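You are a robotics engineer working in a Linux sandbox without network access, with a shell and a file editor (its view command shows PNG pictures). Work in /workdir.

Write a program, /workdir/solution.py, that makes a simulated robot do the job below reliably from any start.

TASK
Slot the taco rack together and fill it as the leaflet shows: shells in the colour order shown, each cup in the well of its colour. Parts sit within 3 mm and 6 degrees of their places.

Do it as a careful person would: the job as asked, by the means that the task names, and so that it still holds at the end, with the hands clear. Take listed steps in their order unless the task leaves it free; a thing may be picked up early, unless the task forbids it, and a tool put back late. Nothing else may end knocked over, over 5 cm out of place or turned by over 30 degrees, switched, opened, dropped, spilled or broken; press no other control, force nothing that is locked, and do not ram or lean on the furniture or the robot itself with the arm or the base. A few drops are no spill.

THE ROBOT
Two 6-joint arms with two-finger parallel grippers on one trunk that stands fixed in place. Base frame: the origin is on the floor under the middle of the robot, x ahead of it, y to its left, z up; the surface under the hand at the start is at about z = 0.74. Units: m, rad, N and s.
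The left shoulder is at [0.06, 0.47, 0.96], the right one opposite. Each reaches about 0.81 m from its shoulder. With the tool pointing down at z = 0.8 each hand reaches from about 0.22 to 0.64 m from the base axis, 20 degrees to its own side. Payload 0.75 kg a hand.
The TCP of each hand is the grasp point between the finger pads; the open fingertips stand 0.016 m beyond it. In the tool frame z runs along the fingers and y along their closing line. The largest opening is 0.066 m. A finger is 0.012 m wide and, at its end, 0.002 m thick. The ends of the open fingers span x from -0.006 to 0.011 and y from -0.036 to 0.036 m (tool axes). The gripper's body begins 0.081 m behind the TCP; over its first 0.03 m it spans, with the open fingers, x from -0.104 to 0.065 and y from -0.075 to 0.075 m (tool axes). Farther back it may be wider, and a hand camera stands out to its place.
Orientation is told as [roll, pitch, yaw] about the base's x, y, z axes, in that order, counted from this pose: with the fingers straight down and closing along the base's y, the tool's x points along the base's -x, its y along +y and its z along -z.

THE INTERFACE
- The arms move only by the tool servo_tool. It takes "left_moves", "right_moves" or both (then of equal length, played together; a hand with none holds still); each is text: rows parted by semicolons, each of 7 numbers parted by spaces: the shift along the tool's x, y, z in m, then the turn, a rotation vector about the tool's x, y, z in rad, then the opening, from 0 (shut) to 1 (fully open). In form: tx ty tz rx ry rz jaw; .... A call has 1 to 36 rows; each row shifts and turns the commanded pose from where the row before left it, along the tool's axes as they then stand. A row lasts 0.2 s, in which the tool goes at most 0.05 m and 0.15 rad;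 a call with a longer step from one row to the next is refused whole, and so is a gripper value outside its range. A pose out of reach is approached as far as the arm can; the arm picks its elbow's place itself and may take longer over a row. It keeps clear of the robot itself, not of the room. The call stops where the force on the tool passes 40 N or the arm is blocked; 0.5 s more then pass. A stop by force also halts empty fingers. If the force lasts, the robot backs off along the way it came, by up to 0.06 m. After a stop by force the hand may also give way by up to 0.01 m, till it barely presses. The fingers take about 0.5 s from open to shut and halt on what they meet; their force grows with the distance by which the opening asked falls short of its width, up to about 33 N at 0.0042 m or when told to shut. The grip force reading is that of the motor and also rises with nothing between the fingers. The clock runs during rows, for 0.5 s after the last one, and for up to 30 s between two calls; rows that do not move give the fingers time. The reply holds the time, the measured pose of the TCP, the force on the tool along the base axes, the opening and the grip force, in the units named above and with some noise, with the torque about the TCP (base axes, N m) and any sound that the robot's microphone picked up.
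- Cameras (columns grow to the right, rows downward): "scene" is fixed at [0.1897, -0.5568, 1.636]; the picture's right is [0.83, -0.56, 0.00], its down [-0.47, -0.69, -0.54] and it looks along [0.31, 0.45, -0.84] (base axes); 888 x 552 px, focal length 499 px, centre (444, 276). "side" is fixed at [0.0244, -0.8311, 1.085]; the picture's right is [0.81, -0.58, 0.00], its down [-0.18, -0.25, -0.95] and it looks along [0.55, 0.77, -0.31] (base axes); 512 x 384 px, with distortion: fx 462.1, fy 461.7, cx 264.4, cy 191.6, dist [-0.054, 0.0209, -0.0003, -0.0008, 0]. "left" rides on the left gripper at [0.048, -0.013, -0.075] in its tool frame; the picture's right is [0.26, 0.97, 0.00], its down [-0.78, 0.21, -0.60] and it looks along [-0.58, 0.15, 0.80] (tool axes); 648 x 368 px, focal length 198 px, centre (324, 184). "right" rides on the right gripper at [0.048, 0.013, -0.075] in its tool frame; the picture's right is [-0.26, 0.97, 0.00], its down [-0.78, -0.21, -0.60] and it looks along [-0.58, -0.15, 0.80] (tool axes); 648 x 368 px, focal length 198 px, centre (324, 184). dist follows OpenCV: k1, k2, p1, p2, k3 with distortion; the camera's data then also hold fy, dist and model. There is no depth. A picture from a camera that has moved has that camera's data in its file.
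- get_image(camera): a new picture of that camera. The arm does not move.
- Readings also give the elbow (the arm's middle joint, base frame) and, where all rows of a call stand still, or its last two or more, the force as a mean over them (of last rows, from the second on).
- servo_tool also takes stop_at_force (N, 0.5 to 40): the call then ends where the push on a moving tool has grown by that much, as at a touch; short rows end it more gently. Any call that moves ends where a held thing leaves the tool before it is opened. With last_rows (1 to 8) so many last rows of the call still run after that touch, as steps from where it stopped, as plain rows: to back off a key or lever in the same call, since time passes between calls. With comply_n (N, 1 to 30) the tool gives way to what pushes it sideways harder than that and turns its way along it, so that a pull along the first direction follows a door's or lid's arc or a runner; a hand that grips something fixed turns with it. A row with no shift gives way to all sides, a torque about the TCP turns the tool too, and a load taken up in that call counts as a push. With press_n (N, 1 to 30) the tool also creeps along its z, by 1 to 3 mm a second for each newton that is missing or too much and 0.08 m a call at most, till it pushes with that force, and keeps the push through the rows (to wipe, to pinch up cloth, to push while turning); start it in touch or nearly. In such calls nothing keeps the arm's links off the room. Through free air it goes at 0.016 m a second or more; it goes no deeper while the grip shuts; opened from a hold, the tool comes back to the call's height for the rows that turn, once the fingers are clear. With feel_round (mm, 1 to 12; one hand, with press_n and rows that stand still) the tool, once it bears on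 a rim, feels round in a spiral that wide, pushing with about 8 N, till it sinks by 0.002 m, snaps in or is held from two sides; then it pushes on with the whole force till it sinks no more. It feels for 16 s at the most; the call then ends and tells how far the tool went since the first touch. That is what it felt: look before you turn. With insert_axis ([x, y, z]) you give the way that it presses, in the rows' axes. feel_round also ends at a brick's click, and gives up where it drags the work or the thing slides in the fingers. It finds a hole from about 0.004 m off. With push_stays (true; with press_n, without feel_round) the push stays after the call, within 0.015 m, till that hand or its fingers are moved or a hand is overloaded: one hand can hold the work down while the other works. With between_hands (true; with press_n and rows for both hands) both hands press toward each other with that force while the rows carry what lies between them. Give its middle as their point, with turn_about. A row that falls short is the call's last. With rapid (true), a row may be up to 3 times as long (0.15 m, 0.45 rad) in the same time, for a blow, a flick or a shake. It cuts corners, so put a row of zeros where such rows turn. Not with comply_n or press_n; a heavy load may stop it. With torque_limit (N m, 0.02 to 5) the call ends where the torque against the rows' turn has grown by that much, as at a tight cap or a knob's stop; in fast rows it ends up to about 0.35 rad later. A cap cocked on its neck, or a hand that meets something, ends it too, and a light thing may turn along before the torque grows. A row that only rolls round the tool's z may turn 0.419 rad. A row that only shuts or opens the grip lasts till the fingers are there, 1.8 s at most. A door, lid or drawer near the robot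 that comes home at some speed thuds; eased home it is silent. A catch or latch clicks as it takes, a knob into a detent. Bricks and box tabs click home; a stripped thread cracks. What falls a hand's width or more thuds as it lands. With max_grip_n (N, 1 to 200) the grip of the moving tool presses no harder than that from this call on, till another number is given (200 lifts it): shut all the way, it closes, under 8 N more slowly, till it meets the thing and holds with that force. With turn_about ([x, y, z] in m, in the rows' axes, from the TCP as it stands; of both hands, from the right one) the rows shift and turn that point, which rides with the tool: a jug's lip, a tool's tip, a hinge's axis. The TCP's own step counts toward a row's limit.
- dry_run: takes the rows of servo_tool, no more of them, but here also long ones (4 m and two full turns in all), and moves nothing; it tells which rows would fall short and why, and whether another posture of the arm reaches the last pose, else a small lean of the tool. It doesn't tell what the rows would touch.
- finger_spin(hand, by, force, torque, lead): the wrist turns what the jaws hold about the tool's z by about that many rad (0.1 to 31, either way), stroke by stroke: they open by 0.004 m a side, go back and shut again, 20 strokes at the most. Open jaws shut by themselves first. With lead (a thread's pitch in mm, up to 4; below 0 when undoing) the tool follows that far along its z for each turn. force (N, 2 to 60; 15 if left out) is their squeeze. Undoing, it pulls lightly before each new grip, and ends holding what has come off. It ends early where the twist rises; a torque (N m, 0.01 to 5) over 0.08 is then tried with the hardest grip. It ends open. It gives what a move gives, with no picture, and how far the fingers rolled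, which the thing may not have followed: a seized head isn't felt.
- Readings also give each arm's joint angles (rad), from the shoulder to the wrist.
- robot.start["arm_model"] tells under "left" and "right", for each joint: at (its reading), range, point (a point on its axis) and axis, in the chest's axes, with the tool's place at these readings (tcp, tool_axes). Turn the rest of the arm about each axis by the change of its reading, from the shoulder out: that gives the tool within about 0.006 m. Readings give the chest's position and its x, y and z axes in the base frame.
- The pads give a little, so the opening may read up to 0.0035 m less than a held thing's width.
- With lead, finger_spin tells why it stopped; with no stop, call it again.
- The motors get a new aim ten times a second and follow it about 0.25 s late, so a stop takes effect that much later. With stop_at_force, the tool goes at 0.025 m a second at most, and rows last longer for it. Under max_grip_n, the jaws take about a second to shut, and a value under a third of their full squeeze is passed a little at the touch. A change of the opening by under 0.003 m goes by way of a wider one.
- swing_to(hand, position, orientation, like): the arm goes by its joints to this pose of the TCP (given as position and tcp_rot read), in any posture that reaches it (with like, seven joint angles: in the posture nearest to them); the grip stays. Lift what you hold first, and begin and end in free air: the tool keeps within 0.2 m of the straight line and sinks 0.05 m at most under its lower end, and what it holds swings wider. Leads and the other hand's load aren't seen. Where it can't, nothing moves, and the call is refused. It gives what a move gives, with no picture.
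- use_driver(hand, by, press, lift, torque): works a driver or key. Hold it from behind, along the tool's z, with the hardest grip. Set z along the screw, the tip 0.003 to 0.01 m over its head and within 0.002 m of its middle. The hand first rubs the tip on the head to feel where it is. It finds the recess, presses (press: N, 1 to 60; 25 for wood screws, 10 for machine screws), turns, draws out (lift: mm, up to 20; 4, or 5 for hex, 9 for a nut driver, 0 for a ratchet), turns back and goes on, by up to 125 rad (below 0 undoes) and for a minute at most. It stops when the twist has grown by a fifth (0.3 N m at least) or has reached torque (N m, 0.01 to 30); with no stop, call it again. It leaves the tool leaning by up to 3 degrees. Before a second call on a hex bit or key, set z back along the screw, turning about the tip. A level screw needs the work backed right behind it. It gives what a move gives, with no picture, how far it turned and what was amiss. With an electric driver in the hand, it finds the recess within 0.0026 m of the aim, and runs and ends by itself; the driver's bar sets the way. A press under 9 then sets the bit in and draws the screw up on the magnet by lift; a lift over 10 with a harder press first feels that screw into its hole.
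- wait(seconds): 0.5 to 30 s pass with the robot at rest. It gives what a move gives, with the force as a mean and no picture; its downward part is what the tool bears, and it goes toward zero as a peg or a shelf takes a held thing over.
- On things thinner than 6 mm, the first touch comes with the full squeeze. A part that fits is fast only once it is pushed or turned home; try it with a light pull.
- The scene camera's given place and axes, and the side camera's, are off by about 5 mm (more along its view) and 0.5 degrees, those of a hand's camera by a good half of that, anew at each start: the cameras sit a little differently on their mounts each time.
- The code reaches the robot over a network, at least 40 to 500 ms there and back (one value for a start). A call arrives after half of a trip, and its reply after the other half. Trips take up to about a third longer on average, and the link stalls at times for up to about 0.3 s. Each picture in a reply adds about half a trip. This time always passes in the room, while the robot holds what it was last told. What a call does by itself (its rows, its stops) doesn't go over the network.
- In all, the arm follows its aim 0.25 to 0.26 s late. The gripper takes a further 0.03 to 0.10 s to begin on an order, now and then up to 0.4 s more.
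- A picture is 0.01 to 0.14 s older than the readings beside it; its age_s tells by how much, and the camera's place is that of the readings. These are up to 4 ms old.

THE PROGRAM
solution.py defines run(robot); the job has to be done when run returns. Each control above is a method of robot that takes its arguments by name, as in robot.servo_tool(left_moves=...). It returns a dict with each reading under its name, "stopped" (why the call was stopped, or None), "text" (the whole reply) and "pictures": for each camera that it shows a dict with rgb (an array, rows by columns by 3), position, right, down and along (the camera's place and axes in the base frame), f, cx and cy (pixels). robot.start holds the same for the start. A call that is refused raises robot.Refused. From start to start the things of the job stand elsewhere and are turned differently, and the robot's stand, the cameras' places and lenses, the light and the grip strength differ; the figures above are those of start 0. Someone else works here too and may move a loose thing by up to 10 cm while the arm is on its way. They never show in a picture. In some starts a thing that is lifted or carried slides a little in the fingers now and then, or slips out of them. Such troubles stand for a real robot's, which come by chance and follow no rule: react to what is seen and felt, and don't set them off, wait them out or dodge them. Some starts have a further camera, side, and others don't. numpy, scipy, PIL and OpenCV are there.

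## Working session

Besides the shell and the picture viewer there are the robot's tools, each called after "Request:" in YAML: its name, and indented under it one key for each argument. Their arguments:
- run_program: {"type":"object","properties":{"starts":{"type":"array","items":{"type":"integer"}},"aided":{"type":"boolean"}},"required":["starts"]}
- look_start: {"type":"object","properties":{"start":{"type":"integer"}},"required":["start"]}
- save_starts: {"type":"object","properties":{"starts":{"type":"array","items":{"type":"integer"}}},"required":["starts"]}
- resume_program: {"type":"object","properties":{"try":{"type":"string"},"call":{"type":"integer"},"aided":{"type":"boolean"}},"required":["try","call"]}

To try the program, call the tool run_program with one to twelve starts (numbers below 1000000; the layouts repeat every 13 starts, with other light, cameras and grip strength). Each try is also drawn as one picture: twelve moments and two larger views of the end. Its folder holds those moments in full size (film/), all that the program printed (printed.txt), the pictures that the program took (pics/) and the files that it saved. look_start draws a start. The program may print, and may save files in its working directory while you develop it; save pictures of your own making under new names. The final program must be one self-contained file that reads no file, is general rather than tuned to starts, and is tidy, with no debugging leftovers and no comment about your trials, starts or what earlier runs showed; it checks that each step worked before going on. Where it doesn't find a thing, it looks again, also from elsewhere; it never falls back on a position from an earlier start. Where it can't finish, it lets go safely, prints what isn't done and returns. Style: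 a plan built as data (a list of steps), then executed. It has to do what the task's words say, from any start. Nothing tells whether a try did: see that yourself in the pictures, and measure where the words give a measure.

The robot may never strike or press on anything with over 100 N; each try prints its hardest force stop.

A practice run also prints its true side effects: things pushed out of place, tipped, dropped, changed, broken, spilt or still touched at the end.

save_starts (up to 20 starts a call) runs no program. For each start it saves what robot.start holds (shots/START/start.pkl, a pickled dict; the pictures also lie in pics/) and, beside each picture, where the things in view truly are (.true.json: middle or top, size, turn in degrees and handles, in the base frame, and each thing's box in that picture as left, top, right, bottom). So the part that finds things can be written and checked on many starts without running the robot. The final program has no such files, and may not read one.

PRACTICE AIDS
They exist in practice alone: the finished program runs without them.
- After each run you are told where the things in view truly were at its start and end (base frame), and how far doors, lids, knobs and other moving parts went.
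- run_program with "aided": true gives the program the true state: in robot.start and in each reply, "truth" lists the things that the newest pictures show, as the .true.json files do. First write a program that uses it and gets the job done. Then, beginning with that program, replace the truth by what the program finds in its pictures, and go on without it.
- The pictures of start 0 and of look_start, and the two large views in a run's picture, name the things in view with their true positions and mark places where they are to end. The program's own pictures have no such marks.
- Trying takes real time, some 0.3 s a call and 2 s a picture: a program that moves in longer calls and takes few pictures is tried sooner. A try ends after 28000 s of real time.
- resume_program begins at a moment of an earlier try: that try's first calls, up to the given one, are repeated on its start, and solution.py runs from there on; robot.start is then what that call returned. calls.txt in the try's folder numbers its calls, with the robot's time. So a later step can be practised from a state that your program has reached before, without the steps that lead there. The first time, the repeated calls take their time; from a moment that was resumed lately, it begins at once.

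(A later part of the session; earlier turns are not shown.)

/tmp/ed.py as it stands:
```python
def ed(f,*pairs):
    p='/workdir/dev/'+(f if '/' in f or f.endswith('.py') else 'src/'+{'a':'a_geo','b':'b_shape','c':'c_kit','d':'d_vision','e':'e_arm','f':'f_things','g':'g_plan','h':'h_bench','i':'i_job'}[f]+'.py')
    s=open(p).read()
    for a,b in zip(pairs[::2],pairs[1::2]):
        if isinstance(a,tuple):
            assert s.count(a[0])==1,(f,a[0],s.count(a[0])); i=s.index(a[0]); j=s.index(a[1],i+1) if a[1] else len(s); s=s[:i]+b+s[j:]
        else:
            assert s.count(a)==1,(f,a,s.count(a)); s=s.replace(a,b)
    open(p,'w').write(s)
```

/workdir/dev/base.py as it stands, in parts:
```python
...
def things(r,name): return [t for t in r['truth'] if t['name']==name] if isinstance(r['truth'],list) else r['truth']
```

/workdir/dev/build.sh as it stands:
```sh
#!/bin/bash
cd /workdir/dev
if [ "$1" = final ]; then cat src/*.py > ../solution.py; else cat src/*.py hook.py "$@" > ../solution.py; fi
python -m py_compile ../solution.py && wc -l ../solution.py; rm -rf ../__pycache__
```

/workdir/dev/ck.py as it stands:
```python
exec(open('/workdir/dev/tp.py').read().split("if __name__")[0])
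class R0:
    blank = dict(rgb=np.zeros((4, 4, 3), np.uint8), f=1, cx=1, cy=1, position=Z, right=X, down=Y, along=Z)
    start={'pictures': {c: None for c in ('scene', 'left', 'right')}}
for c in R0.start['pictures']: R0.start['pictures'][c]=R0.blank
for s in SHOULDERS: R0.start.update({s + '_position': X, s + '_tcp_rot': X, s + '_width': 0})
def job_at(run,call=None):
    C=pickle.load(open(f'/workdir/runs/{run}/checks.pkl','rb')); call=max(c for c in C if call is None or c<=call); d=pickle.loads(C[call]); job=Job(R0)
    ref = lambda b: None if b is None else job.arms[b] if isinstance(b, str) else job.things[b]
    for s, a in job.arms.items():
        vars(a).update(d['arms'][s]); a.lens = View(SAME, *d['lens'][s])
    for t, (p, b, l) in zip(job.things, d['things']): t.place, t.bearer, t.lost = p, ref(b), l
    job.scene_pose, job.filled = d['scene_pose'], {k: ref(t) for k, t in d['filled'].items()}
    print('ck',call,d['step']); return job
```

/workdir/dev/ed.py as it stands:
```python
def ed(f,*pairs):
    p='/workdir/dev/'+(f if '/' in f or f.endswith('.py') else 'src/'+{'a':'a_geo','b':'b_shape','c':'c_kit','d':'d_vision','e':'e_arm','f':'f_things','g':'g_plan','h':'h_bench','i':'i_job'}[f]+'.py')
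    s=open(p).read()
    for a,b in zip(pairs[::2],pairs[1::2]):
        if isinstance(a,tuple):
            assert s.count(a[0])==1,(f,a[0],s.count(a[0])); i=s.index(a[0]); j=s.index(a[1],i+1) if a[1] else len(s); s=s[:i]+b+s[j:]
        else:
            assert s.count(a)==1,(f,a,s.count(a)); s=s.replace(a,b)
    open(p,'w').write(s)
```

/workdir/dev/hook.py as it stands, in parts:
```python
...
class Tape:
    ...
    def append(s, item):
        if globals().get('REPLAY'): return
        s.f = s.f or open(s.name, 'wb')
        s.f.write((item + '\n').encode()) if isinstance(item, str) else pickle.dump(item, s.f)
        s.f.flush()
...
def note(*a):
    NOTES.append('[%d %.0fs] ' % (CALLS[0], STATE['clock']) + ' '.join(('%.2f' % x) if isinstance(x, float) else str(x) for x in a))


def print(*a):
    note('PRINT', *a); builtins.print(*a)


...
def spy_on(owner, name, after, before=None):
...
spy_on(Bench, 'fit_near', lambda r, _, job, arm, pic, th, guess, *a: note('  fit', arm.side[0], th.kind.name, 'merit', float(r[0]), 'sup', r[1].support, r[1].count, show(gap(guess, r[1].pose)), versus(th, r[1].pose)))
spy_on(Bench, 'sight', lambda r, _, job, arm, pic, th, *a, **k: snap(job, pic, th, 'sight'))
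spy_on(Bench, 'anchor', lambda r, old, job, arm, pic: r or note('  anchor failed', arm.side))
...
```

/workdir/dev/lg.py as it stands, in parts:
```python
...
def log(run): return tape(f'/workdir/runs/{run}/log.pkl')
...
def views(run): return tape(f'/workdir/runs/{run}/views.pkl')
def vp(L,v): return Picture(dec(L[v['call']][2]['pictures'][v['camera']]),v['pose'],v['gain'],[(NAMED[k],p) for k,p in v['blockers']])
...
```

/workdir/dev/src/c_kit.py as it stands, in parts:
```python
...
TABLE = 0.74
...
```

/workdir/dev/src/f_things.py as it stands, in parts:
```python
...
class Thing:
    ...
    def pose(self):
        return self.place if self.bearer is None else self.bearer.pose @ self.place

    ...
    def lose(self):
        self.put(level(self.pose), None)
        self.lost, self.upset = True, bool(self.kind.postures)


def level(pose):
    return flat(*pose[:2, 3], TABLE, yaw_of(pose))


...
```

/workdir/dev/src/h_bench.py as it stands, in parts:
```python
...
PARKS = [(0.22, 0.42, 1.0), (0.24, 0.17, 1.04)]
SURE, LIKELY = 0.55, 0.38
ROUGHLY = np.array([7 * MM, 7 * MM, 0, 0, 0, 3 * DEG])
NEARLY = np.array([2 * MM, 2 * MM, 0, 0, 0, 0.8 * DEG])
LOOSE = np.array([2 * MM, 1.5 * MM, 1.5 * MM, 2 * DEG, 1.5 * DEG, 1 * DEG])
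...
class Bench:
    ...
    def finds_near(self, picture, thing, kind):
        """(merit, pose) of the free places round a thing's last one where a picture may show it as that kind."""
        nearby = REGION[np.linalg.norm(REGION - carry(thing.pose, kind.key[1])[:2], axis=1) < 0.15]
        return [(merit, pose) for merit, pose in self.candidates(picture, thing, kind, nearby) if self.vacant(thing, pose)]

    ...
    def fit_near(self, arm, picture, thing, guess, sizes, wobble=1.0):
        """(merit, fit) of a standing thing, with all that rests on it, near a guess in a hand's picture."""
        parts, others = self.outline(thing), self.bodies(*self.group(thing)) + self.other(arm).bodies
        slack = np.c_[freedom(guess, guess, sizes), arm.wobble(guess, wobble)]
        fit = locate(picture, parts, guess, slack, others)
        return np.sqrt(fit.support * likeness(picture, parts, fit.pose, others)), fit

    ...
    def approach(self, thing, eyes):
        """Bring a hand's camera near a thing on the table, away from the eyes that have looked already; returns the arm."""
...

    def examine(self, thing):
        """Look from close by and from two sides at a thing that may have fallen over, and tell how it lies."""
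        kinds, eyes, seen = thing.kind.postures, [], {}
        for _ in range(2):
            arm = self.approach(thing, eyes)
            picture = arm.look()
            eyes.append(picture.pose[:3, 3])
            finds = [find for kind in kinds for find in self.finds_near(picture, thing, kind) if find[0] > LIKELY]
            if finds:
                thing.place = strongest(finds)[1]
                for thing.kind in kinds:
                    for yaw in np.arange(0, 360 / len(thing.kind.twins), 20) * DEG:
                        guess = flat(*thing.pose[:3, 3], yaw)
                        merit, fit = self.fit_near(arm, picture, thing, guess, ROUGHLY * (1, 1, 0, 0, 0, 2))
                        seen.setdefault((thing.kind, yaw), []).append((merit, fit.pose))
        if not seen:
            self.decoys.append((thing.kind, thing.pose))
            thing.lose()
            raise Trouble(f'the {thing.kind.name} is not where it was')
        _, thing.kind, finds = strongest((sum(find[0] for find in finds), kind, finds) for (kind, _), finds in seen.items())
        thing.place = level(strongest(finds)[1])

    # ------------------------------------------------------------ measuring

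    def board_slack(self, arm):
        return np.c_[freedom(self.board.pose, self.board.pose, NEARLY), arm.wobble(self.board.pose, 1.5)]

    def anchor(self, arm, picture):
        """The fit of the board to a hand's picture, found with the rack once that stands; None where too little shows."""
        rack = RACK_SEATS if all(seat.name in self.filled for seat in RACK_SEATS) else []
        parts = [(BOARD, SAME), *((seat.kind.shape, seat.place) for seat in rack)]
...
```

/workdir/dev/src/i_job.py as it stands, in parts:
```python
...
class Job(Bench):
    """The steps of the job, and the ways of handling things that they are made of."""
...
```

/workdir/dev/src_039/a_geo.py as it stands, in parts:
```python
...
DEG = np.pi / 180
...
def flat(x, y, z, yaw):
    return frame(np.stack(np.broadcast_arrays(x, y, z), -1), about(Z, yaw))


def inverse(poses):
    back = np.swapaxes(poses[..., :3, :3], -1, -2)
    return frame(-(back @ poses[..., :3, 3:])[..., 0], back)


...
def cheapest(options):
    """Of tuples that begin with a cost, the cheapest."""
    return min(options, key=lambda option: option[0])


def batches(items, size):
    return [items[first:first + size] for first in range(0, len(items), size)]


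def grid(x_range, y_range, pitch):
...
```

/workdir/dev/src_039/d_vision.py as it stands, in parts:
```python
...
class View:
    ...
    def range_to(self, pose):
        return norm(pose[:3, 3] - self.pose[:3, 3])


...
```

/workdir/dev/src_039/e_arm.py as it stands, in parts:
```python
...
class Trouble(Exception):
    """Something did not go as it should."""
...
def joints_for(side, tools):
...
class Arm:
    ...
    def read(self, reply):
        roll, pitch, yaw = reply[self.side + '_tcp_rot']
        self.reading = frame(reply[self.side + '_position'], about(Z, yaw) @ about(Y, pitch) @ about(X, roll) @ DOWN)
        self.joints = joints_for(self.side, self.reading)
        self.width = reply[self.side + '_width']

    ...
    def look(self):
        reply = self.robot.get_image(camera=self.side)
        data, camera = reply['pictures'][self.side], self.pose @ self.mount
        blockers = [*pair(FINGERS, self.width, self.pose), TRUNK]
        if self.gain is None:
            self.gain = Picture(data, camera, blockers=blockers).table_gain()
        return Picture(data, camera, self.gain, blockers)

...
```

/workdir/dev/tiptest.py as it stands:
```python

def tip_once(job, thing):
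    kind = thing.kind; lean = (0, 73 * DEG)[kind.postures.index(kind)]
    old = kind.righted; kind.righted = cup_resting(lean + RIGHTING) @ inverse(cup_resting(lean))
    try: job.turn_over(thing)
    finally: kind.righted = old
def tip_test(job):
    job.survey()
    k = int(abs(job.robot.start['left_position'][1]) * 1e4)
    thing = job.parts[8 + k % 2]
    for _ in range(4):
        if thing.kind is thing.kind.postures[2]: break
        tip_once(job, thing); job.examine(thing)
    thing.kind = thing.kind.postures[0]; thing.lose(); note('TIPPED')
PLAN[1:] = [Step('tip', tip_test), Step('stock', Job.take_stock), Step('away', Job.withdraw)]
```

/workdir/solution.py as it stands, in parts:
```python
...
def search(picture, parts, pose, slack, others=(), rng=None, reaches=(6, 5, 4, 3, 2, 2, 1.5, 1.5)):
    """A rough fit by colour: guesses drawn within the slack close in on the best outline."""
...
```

```bash
cd /workdir/dev; export OMP_NUM_THREADS=1 OPENBLAS_NUM_THREADS=1; python - <<'EOF'
exec(open('ed.py').read())
ed('a', '''    return min(options, key=lambda option: option[0])
''','''    return min(options, key=lambda option: option[0])


def strongest(options):
    """Of tuples that begin with a merit, the one with the most."""
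    return max(options, key=lambda option: option[0])
''')
ed('h', ("    def examine(self, thing):", "    # ------------------------------------------------------------ measuring"), '''    def examine(self, thing):
        """Look from close by and from two sides at a thing that may have fallen over, and tell how it lies."""
        kinds, eyes, seen = thing.kind.postures, [], {}
        guesses = [(kind, yaw * DEG) for kind in kinds for yaw in range(0, 360 // len(kind.twins), 20)]
        for _ in range(2):
            arm = self.approach(thing, eyes)
            picture = arm.look()
            eyes.append(picture.pose[:3, 3])
            finds = [find for kind in kinds for find in self.finds_near(picture, thing, kind) if find[0] > LIKELY]
            for kind, yaw in guesses if finds else ():
                thing.kind, thing.place = kind, flat(*strongest(finds)[1][:3, 3], yaw)
                merit, fit = self.fit_near(arm, picture, thing, thing.place, ROUGHLY * (1, 1, 0, 0, 0, 2))
                seen.setdefault((kind, yaw), []).append((merit, fit.pose))
        if not seen:
            self.decoys.append((thing.kind, thing.pose))
            thing.lose()
            raise Trouble(f'the {thing.kind.name} is not where it was')
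        best = max(seen, key=lambda guess: sum(merit for merit, _ in seen[guess]))
        thing.kind, thing.place = best[0], level(strongest(seen[best])[1])

''')
EOF
cat > up2.py <<'EOF'
exec(open('/workdir/dev/ck.py').read()); exec(open('/workdir/dev/lg.py').read().split('\n',1)[1])
t0=time.time(); D=[]
for f in sorted(glob.glob('/workdir/runs/0[34][0-9]*/views.pkl'))[::-1][int(sys.argv[1])::2]:
    if time.time()-t0>80: break
    run=f.split('/')[-2]
    if run.startswith('042'): continue
    try: V=views(run); L=log(run)
    except Exception as e: continue
    last=-9
    for v in V:
        n,p=v['things'][v['thing']]
        if v['tag']!='sight' or 'cup' not in n or v['call']-last<6: continue
        last=v['call']; job=Job(R0)
        for t,(_,q) in zip(job.things,v['things']): t.place,t.bearer,t.lost=q,None,False
        th=job.things[v['thing']]; pic=vp(L,v); arm=job.arms[v['camera']]; arm.joints=joints_for(arm.side,v['pose']@inverse(arm.mount)); R=[]
        for k in th.kind.postures:
            th.kind=k
            R.append(max(job.fit_near(arm,pic,th,flat(*p[:2,3],TABLE,y*DEG),ROUGHLY*(1,1,0,0,0,2))[0] for y in range(0,360//len(k.twins),20)))
        D.append(R); print(run[-3:],n[0],'%.2f'%pic.range_to(p),np.round(R,2),'!'*int(R[0]<max(R[1:])+.04),flush=True)
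EOF
(python up2.py 0 > /tmp/u0 &  python up2.py 1 > /tmp/u1; wait); paste /tmp/u0 /tmp/u1; ./build.sh tiptest.py
```

```text
238 r 0.18 [0.69 0.58 0.52] 	235 r 0.20 [0.8  0.68 0.61] 
238 g 0.21 [0.68 0.54 0.41] 	168 r 0.21 [0.78 0.69 0.68] 
207 r 0.20 [0.84 0.64 0.61] 	168 r 0.21 [0.75 0.66 0.57] 
207 g 0.21 [0.71 0.62 0.48] 	168 g 0.21 [0.75 0.57 0.57] 
207 g 0.21 [0.69 0.54 0.42] 	168 r 0.21 [0.69 0.66 0.58] !
207 g 0.21 [0.69 0.6  0.46] 	168 g 0.22 [0.7  0.55 0.51] 
207 g 0.21 [0.64 0.54 0.41] 	164 r 0.21 [0.75 0.67 0.59] 
167 r 0.22 [0.86 0.7  0.61] 	164 r 0.22 [0.78 0.71 0.54] 
167 g 0.21 [0.66 0.54 0.45] 	164 g 0.22 [0.73 0.56 0.43] 
167 r 0.22 [0.74 0.65 0.58] 	161 r 0.22 [0.8  0.68 0.55] 
162 g 0.21 [0.67 0.55 0.48] 	161 r 0.22 [0.64 0.64 0.59] !
162 r 0.22 [0.81 0.64 0.59] 	161 g 0.22 [0.72 0.57 0.53] 
162 g 0.22 [0.66 0.58 0.41] 	158 r 0.21 [0.8  0.69 0.61] 
162 g 0.15 [0.65 0.58 0.51] 	158 g 0.21 [0.66 0.53 0.5 ] 
160 r 0.19 [0.81 0.71 0.62] 	158 r 0.21 [0.67 0.65 0.53] !
160 g 0.22 [0.73 0.59 0.52] 	158 g 0.22 [0.7  0.61 0.52] 
160 g 0.15 [0.65 0.61 0.46] !	
160 r 0.22 [0.76 0.68 0.76] !	
160 g 0.21 [0.62 0.62 0.49] !	
2611 ../solution.py
```

```bash
cd /workdir/dev; python - <<'EOF'
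exec(open('ed.py').read())
ed('h', "seen.setdefault((kind, yaw), []).append((merit, fit.pose))", "seen.setdefault((kind, yaw), []).append((merit - CHANCE_MERIT / len(kind.twins), fit.pose))",
"SURE, LIKELY = 0.55, 0.38\n", "SURE, LIKELY = 0.55, 0.38\nCHANCE_MERIT = 0.05  # what a shape that is tried at every heading gains by chance\n")
ed('hook.py', "spy_on(Bench, 'sight',", "spy_on(Bench, 'approach', lambda r, *a: note('approach', r.side))\nspy_on(Bench, 'sight',")
EOF
./build.sh tiptest.py
```

```text
2613 ../solution.py
```

Request:
run_program:
  starts: [220,222,225,227,231,236]
  aided: true

```text
start 220: the program ran to its end; ended at 759 s after 246 calls; force stops 0; side effects: none; picture: runs/043_start220/film.png
truly, at the start (base frame, m): taco board middle [0.6, -0.078, 0.749], turned -86.0 degrees; cross foot middle [0.531, 0.207, 0.767], turned -57.0 degrees; notched rail middle [0.493, 0.266, 0.768], turned 33.0 degrees; cross foot middle [0.549, 0.178, 0.767], turned -57.0 degrees; notched rail middle [0.512, 0.237, 0.768], turned 33.0 degrees; taco shell middle [0.62, -0.465, 0.771], turned -107.0 degrees; taco shell middle [0.655, -0.338, 0.771], turned 48.0 degrees; taco shell middle [0.359, -0.293, 0.771], turned 93.0 degrees; taco shell middle [0.502, -0.341, 0.771], turned -171.0 degrees; guacamole cup middle [0.402, -0.155, 0.76], turned -116.0 degrees; salsa cup middle [0.451, -0.018, 0.76], turned 68.0 degrees; slotted holder middle [0.521, 0.222, 0.751], turned -57.0 degrees
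truly, at the end (base frame, m): taco board middle [0.6, -0.078, 0.749], turned -86.0 degrees; cross foot middle [0.531, 0.207, 0.767], turned -57.0 degrees; notched rail middle [0.493, 0.266, 0.768], turned 33.0 degrees; cross foot middle [0.549, 0.178, 0.767], turned -57.0 degrees; notched rail middle [0.512, 0.237, 0.768], turned 33.0 degrees; taco shell middle [0.62, -0.465, 0.771], turned -107.0 degrees; taco shell middle [0.655, -0.338, 0.771], turned 48.0 degrees; taco shell middle [0.359, -0.293, 0.771], turned 93.0 degrees; taco shell middle [0.462, -0.295, 0.771], turned -169.0 degrees; guacamole cup middle [0.402, -0.155, 0.76], turned -116.0 degrees; salsa cup middle [0.388, 0.011, 0.76], turned -50.0 degrees; slotted holder middle [0.521, 0.222, 0.751], turned -57.0 degrees; turntable middle [0.525, -0.615, 0.759], turned -90.0 degrees; crank middle [0.38, 0.768, 0.795], turned -90.0 degrees
tip: the red cup did not come up
tip: the left arm stopped: stopped in row 1 (left hand): the held thing left the tool; the commanded pose is now the measured one
The taco rack is built and filled.
END -- -- -- -- -- -- -- -- -- --
wall 874 cpu 189 MB 374

start 222: the program ran to its end; ended at 535 s after 160 calls; force stops 0; side effects: none; picture: runs/043_start222/film.png
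truly, at the start (base frame, m): taco board middle [0.622, -0.109, 0.749], turned -90.0 degrees; cross foot middle [0.571, 0.163, 0.767], turned -95.0 degrees; notched rail middle [0.577, 0.233, 0.768], turned -5.0 degrees; cross foot middle [0.568, 0.128, 0.767], turned -95.0 degrees; notched rail middle [0.574, 0.198, 0.768], turned -5.0 degrees; taco shell middle [0.678, -0.427, 0.771], turned 87.0 degrees; taco shell middle [0.433, -0.491, 0.771], turned -112.0 degrees; taco shell middle [0.292, -0.117, 0.771], turned -160.0 degrees; taco shell middle [0.41, -0.331, 0.771], turned -169.0 degrees; guacamole cup middle [0.572, -0.34, 0.76], turned -62.0 degrees; salsa cup middle [0.467, 0.027, 0.76], turned -112.0 degrees; slotted holder middle [0.572, 0.181, 0.751], turned -95.0 degrees
truly, at the end (base frame, m): taco board middle [0.622, -0.109, 0.749], turned -90.0 degrees; cross foot middle [0.571, 0.163, 0.767], turned -95.0 degrees; notched rail middle [0.577, 0.233, 0.768], turned -5.0 degrees; cross foot middle [0.568, 0.128, 0.767], turned -95.0 degrees; notched rail middle [0.574, 0.198, 0.768], turned -5.0 degrees; taco shell middle [0.678, -0.427, 0.771], turned 87.0 degrees; taco shell middle [0.433, -0.491, 0.771], turned -112.0 degrees; taco shell middle [0.292, -0.117, 0.771], turned -160.0 degrees; taco shell middle [0.41, -0.331, 0.771], turned -169.0 degrees; guacamole cup middle [0.356, 0.031, 0.76], turned -116.0 degrees; salsa cup middle [0.467, 0.027, 0.76], turned -112.0 degrees; crank middle [0.38, 0.718, 0.795], turned -90.0 degrees; crank holder middle [0.36, 0.745, 0.786], turned -90.0 degrees
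The taco rack is built and filled.
END -- -- -- -- -- -- -- -- -- --
wall 671 cpu 155 MB 372

start 225: the program ran to its end; ended at 470 s after 141 calls; force stops 0; side effects: none; picture: runs/043_start225/film.png
truly, at the start (base frame, m): taco board middle [0.594, -0.055, 0.749], turned 85.0 degrees; cross foot middle [0.457, 0.241, 0.767], turned -110.0 degrees; notched rail middle [0.481, 0.307, 0.768], turned -20.0 degrees; cross foot middle [0.446, 0.208, 0.767], turned -110.0 degrees; notched rail middle [0.469, 0.274, 0.768], turned -20.0 degrees; taco shell middle [0.401, -0.274, 0.771], turned -179.0 degrees; taco shell middle [0.645, -0.378, 0.771], turned -108.0 degrees; taco shell middle [0.328, -0.058, 0.771], turned -169.0 degrees; taco shell middle [0.599, -0.285, 0.771], turned -86.0 degrees; guacamole cup middle [0.442, 0.106, 0.76], turned 164.0 degrees; salsa cup middle [0.439, -0.103, 0.76], turned -33.0 degrees; slotted holder middle [0.463, 0.258, 0.751], turned -110.0 degrees
truly, at the end (base frame, m): taco board middle [0.594, -0.055, 0.749], turned 85.0 degrees; cross foot middle [0.457, 0.241, 0.767], turned -110.0 degrees; notched rail middle [0.481, 0.307, 0.768], turned -20.0 degrees; cross foot middle [0.446, 0.208, 0.767], turned -110.0 degrees; notched rail middle [0.469, 0.274, 0.768], turned -20.0 degrees; taco shell middle [0.401, -0.274, 0.771], turned -179.0 degrees; taco shell middle [0.645, -0.378, 0.771], turned -108.0 degrees; taco shell middle [0.328, -0.058, 0.771], turned -169.0 degrees; taco shell middle [0.599, -0.285, 0.771], turned -86.0 degrees; guacamole cup middle [0.379, 0.055, 0.76], turned 47.0 degrees; salsa cup middle [0.439, -0.103, 0.76], turned -33.0 degrees; slotted holder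 middle [0.463, 0.258, 0.751], turned -110.0 degrees; turntable middle [0.525, -0.615, 0.759], turned -90.0 degrees; crank middle [0.38, 0.768, 0.795], turned -90.0 degrees
The taco rack is built and filled.
END -- -- -- -- -- -- -- -- -- --
wall 648 cpu 152 MB 368

start 227: the program ran to its end; ended at 493 s after 139 calls; force stops 0; side effects: none; picture: runs/043_start227/film.png
truly, at the start (base frame, m): taco board middle [0.527, -0.012, 0.749], turned -89.0 degrees; cross foot middle [0.553, 0.345, 0.767], turned -90.0 degrees; notched rail middle [0.552, 0.415, 0.768], turned 0.0 degrees; cross foot middle [0.553, 0.31, 0.767], turned -90.0 degrees; notched rail middle [0.552, 0.38, 0.768], turned 0.0 degrees; taco shell middle [0.54, -0.362, 0.771], turned 83.0 degrees; taco shell middle [0.714, -0.289, 0.771], turned 3.0 degrees; taco shell middle [0.516, -0.245, 0.771], turned -91.0 degrees; taco shell middle [0.326, -0.121, 0.771], turned 71.0 degrees; guacamole cup middle [0.365, 0.043, 0.76], turned 114.0 degrees; salsa cup middle [0.396, 0.277, 0.76], turned 75.0 degrees; slotted holder middle [0.553, 0.362, 0.751], turned -90.0 degrees
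truly, at the end (base frame, m): taco board middle [0.527, -0.012, 0.749], turned -89.0 degrees; cross foot middle [0.553, 0.345, 0.767], turned -90.0 degrees; notched rail middle [0.552, 0.415, 0.768], turned 0.0 degrees; cross foot middle [0.553, 0.31, 0.767], turned -90.0 degrees; notched rail middle [0.552, 0.38, 0.768], turned 0.0 degrees; taco shell middle [0.54, -0.362, 0.771], turned 83.0 degrees; taco shell middle [0.714, -0.289, 0.771], turned 3.0 degrees; taco shell middle [0.516, -0.245, 0.771], turned -91.0 degrees; taco shell middle [0.326, -0.121, 0.771], turned 71.0 degrees; guacamole cup middle [0.365, 0.043, 0.76], turned 114.0 degrees; salsa cup middle [0.279, 0.077, 0.76], turned 36.0 degrees; turntable middle [0.525, -0.515, 0.759], turned -90.0 degrees; slotted holder middle [0.553, 0.362, 0.751], turned -90.0 degrees
The taco rack is built and filled.
END -- -- -- -- -- -- -- -- -- --
wall 655 cpu 148 MB 382

start 231: the program ran to its end; ended at 516 s after 158 calls; force stops 0; side effects: none; picture: runs/043_start231/film.png
truly, at the start (base frame, m): taco board middle [0.548, -0.047, 0.749], turned -92.0 degrees; cross foot middle [0.439, 0.242, 0.767], turned -63.0 degrees; notched rail middle [0.407, 0.305, 0.768], turned 27.0 degrees; cross foot middle [0.455, 0.211, 0.767], turned -63.0 degrees; notched rail middle [0.423, 0.274, 0.768], turned 27.0 degrees; taco shell middle [0.589, -0.429, 0.771], turned -169.0 degrees; taco shell middle [0.684, -0.307, 0.771], turned 89.0 degrees; taco shell middle [0.349, -0.391, 0.771], turned -169.0 degrees; taco shell middle [0.348, -0.198, 0.771], turned 68.0 degrees; guacamole cup middle [0.446, -0.34, 0.76], turned 2.0 degrees; salsa cup middle [0.395, -0.007, 0.76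], turned -53.0 degrees; slotted holder middle [0.431, 0.258, 0.751], turned -63.0 degrees
truly, at the end (base frame, m): taco board middle [0.548, -0.047, 0.749], turned -92.0 degrees; cross foot middle [0.439, 0.242, 0.767], turned -63.0 degrees; notched rail middle [0.407, 0.305, 0.768], turned 27.0 degrees; cross foot middle [0.455, 0.211, 0.767], turned -63.0 degrees; notched rail middle [0.423, 0.274, 0.768], turned 27.0 degrees; taco shell middle [0.589, -0.429, 0.771], turned -169.0 degrees; taco shell middle [0.684, -0.307, 0.771], turned 89.0 degrees; taco shell middle [0.349, -0.391, 0.771], turned -169.0 degrees; taco shell middle [0.348, -0.198, 0.771], turned 68.0 degrees; guacamole cup middle [0.254, -0.019, 0.76], turned -92.0 degrees; salsa cup middle [0.395, -0.007, 0.76], turned -53.0 degrees; slotted holder middle [0.431, 0.258, 0.751], turned -63.0 degrees; crank middle [0.38, 0.768, 0.795], turned -90.0 degrees; turntable middle [0.525, -0.615, 0.759], turned -90.0 degrees
The taco rack is built and filled.
END -- -- -- -- -- -- -- -- -- --
wall 697 cpu 155 MB 366

start 236: the program ran to its end; ended at 605 s after 189 calls; force stops 0; side effects: none; picture: runs/043_start236/film.png
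truly, at the start (base frame, m): taco board middle [0.634, -0.09, 0.749], turned -91.0 degrees; cross foot middle [0.58, 0.207, 0.767], turned -102.0 degrees; notched rail middle [0.595, 0.275, 0.768], turned -12.0 degrees; cross foot middle [0.572, 0.173, 0.767], turned -102.0 degrees; notched rail middle [0.587, 0.241, 0.768], turned -12.0 degrees; taco shell middle [0.7, -0.462, 0.771], turned -66.0 degrees; taco shell middle [0.634, -0.345, 0.771], turned -102.0 degrees; taco shell middle [0.477, -0.293, 0.771], turned 37.0 degrees; taco shell middle [0.492, -0.453, 0.771], turned 37.0 degrees; guacamole cup middle [0.46, 0.053, 0.76], turned -24.0 degrees; salsa cup middle [0.479, -0.097, 0.76], turned -12.0 degrees; slotted holder middle [0.583, 0.224, 0.751], turned -102.0 degrees
truly, at the end (base frame, m): taco board middle [0.634, -0.09, 0.749], turned -91.0 degrees; cross foot middle [0.58, 0.207, 0.767], turned -102.0 degrees; notched rail middle [0.595, 0.275, 0.768], turned -12.0 degrees; cross foot middle [0.572, 0.173, 0.767], turned -102.0 degrees; notched rail middle [0.587, 0.241, 0.768], turned -12.0 degrees; taco shell middle [0.7, -0.462, 0.771], turned -66.0 degrees; taco shell middle [0.634, -0.345, 0.771], turned -102.0 degrees; taco shell middle [0.477, -0.293, 0.771], turned 37.0 degrees; taco shell middle [0.492, -0.453, 0.771], turned 37.0 degrees; guacamole cup middle [0.46, 0.053, 0.76], turned -24.0 degrees; salsa cup middle [0.431, -0.063, 0.76], turned 28.0 degrees; crank middle [0.43, 0.718, 0.795], turned -90.0 degrees
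stock: the right arm stopped: stopped in row 7 (right hand): the held thing left the tool; the commanded pose is now the measured one
The taco rack is built and filled.
END -- -- -- -- -- -- -- -- -- --
wall 789 cpu 179 MB 382
```

```bash
cd /workdir; for s in 220 222 225 227 231 236; do echo == $s; grep "EXAMINED\|TIPPED\|PRINT [st]" runs/043_start$s/notes.txt | sed 's/ [0-9]*s\]/]/; s/  */ /g' | cut -c1-100; done
```

```text
== 220
[61] EXAMINED toppled red cup [40.8 0.1] -175.07 T[9 0 3] y64 t72
[84] EXAMINED red cup [40.6 -0.1] 0.52 T[-8 -2 0] y-0 t0
[94] PRINT tip: the red cup did not come up
[95] PRINT tip: the left arm stopped: stopped in row 1 (left hand): the held thing left the tool; th
[123] EXAMINED toppled red cup [40.4 5.6] -179.74 T[9 1 3] y-74 t73
[145] EXAMINED toppled red cup [40.4 5.5] 32.33 T[-7 3 3] y-70 t72
[170] EXAMINED upturned red cup [26.7 -1.8] 0.22 T[-8 -1 0] y-0 t180
[170] TIPPED
[177] EXAMINED upturned red cup [26.7 -1.6] 0.53 T[-8 1 0] y-0 t180
[199] EXAMINED toppled red cup [38.5 0.7] 3.98 T[-8 -2 3] y79 t72
[220] EXAMINED toppled red cup [37.9 0.4] -75.58 T[ 0 -8 3] y75 t72
[244] EXAMINED red cup [37.9 0.9] -0.15 T[-9 -2 0] y0 t0
== 222
[65] EXAMINED toppled green cup [ 48.5 -26.7] 86.21 T[ 2 -1 3] y-84 t72
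[86] EXAMINED toppled green cup [ 47.9 -19.4] -26.58 T[ 1 -1 3] y-80 t73
[108] EXAMINED upturned green cup [45.3 -8.7] 0.02 T[0 0 0] y-0 t180
[108] TIPPED
[115] EXAMINED upturned green cup [45.3 -8.7] 0.35 T[0 0 0] y-0 t180
[137] EXAMINED toppled green cup [ 46.2 -15.7] 120.23 T[ 1 -1 3] y-82 t72
[158] EXAMINED green cup [35.7 3.1] 0.05 T[1 0 0] y-0 t0
== 225
[66] EXAMINED toppled green cup [38.2 10.6] 179.78 T[-3 4 3] y29 t73
[88] EXAMINED upturned green cup [45.5 2.3] -0.02 T[ 4 -3 0] y0 t180
[88] TIPPED
[95] EXAMINED upturned green cup [45.4 2.1] 0.18 T[ 3 -5 0] y0 t180
[117] EXAMINED toppled green cup [36.1 5.6] -0.87 T[ 5 -4 3] y37 t72
[139] EXAMINED green cup [38.2 5.1] 0.25 T[ 3 -4 0] y-0 t0
== 227
[66] EXAMINED toppled red cup [40.5 27.9] -150.45 T[-2 1 3] y-74 t73
[87] EXAMINED upturned red cup [41.5 19.4] 0.12 T[ 2 -1 0] y-0 t180
[87] TIPPED
[94] EXAMINED upturned red cup [41.6 19.6] 0.16 T[3 1 0] y-0 t180
[115] EXAMINED toppled red cup [37.2 17.7] 177.54 T[-2 1 3] y57 t72
[137] EXAMINED red cup [28.2 7.6] 0.27 T[ 3 -1 0] y-0 t0
== 231
[60] EXAMINED toppled green cup [ 45.2 -29.4] 59.97 T[-3 -1 3] y-73 t72
[82] EXAMINED toppled green cup [ 48.1 -29.4] 73.26 T[-3 1 3] y-75 t73
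[105] EXAMINED upturned green cup [ 36.2 -10.4] 0.06 T[ 0 -3 0] y0 t180
[105] TIPPED
[112] EXAMINED upturned green cup [ 36.2 -10.4] -0.44 T[ 0 -3 0] y0 t180
[134] EXAMINED toppled green cup [33.1 6.1] 0.97 T[ 3 -3 3] y-61 t73
[156] EXAMINED green cup [25.5 -2.1] -0.32 T[ 1 -2 0] y-0 t0
== 236
[66] EXAMINED toppled red cup [ 48.3 -14.3] 146.58 T[-2 4 3] y26 t73
[87] EXAMINED upturned red cup [35.4 -1.2] 0.12 T[ 3 -3 0] y0 t180
[87] TIPPED
[97] EXAMINED upturned red cup [35.4 -1.3] 0.15 T[ 3 -4 0] y0 t180
[106] PRINT stock: the right arm stopped: stopped in row 7 (right hand): the held thing left the too
[120] EXAMINED upturned red cup [35.4 -1.8] -0.23 T[ 3 -3 0] y0 t180
[141] EXAMINED toppled red cup [46. -4.5] 1.59 T[ 3 -5 3] y-58 t73
[165] EXAMINED toppled red cup [42.9 -9.6] 135.25 T[-4 2 3] y-62 t72
[187] EXAMINED red cup [43.3 -6.8] 0.29 T[ 2 -5 0] y-0 t0
```

```bash
cd /workdir/dev; ./build.sh final; cd ..; python - <<'EOF'
import re,ast,collections
s=open('solution.py').read()
print('max line',max(map(len,s.split('\n'))))
print([l for l in s.split('\n') if re.search(r'open\(|pickle|truth|TODO|debug|trial|imwrite|np\.load',l)])
t=ast.parse(s); words=collections.Counter(re.findall(r'\w+',s))
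names=[n.name for n in ast.walk(t) if isinstance(n,(ast.FunctionDef,ast.ClassDef))]+[x.id for n in t.body if isinstance(n,ast.Assign) for tg in n.targets for x in ast.walk(tg) if isinstance(x,ast.Name)]
print('unused',[n for n in names if words[n]<2])
print('\n'.join(s.split('\n')[:32]))
EOF
cp solution.py dev/final_044.py; rm -rf dev/src_044; cp -r dev/src dev/src_044
```

```text
2403 ../solution.py
max line 128
[]
unused ['run', '__post_init__']
"""Builds the taco rack and fills it.

The program first calibrates both hand cameras and the arms' joint readings on the board. It finds things by fitting
their shapes to pictures, slides the board to where the arms work well, and sets each part in while the other hand's
camera watches. The plan, a list of steps, stands at the end of the file.
"""
import itertools
from collections import namedtuple
from dataclasses import dataclass

import cv2
import numpy as np
from scipy.optimize import least_squares
from scipy.spatial.transform import Rotation

# ---------------------------------------------------------------- geometry

X, Y, Z = np.eye(3)
MM = 1e-3
DEG = np.pi / 180
SAME = np.eye(4)


def turn(vector):
    """The rotation matrix of a rotation vector."""
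    return cv2.Rodrigues(np.asarray(vector, float))[0]


def about(axis, angles):
    """The rotation matrices about a unit axis, for an angle or an array of them."""
    angles, (x, y, z) = np.asarray(angles)[..., None, None], axis
    skew = np.array([(0, -z, y), (z, 0, -x), (-y, x, 0)])
```

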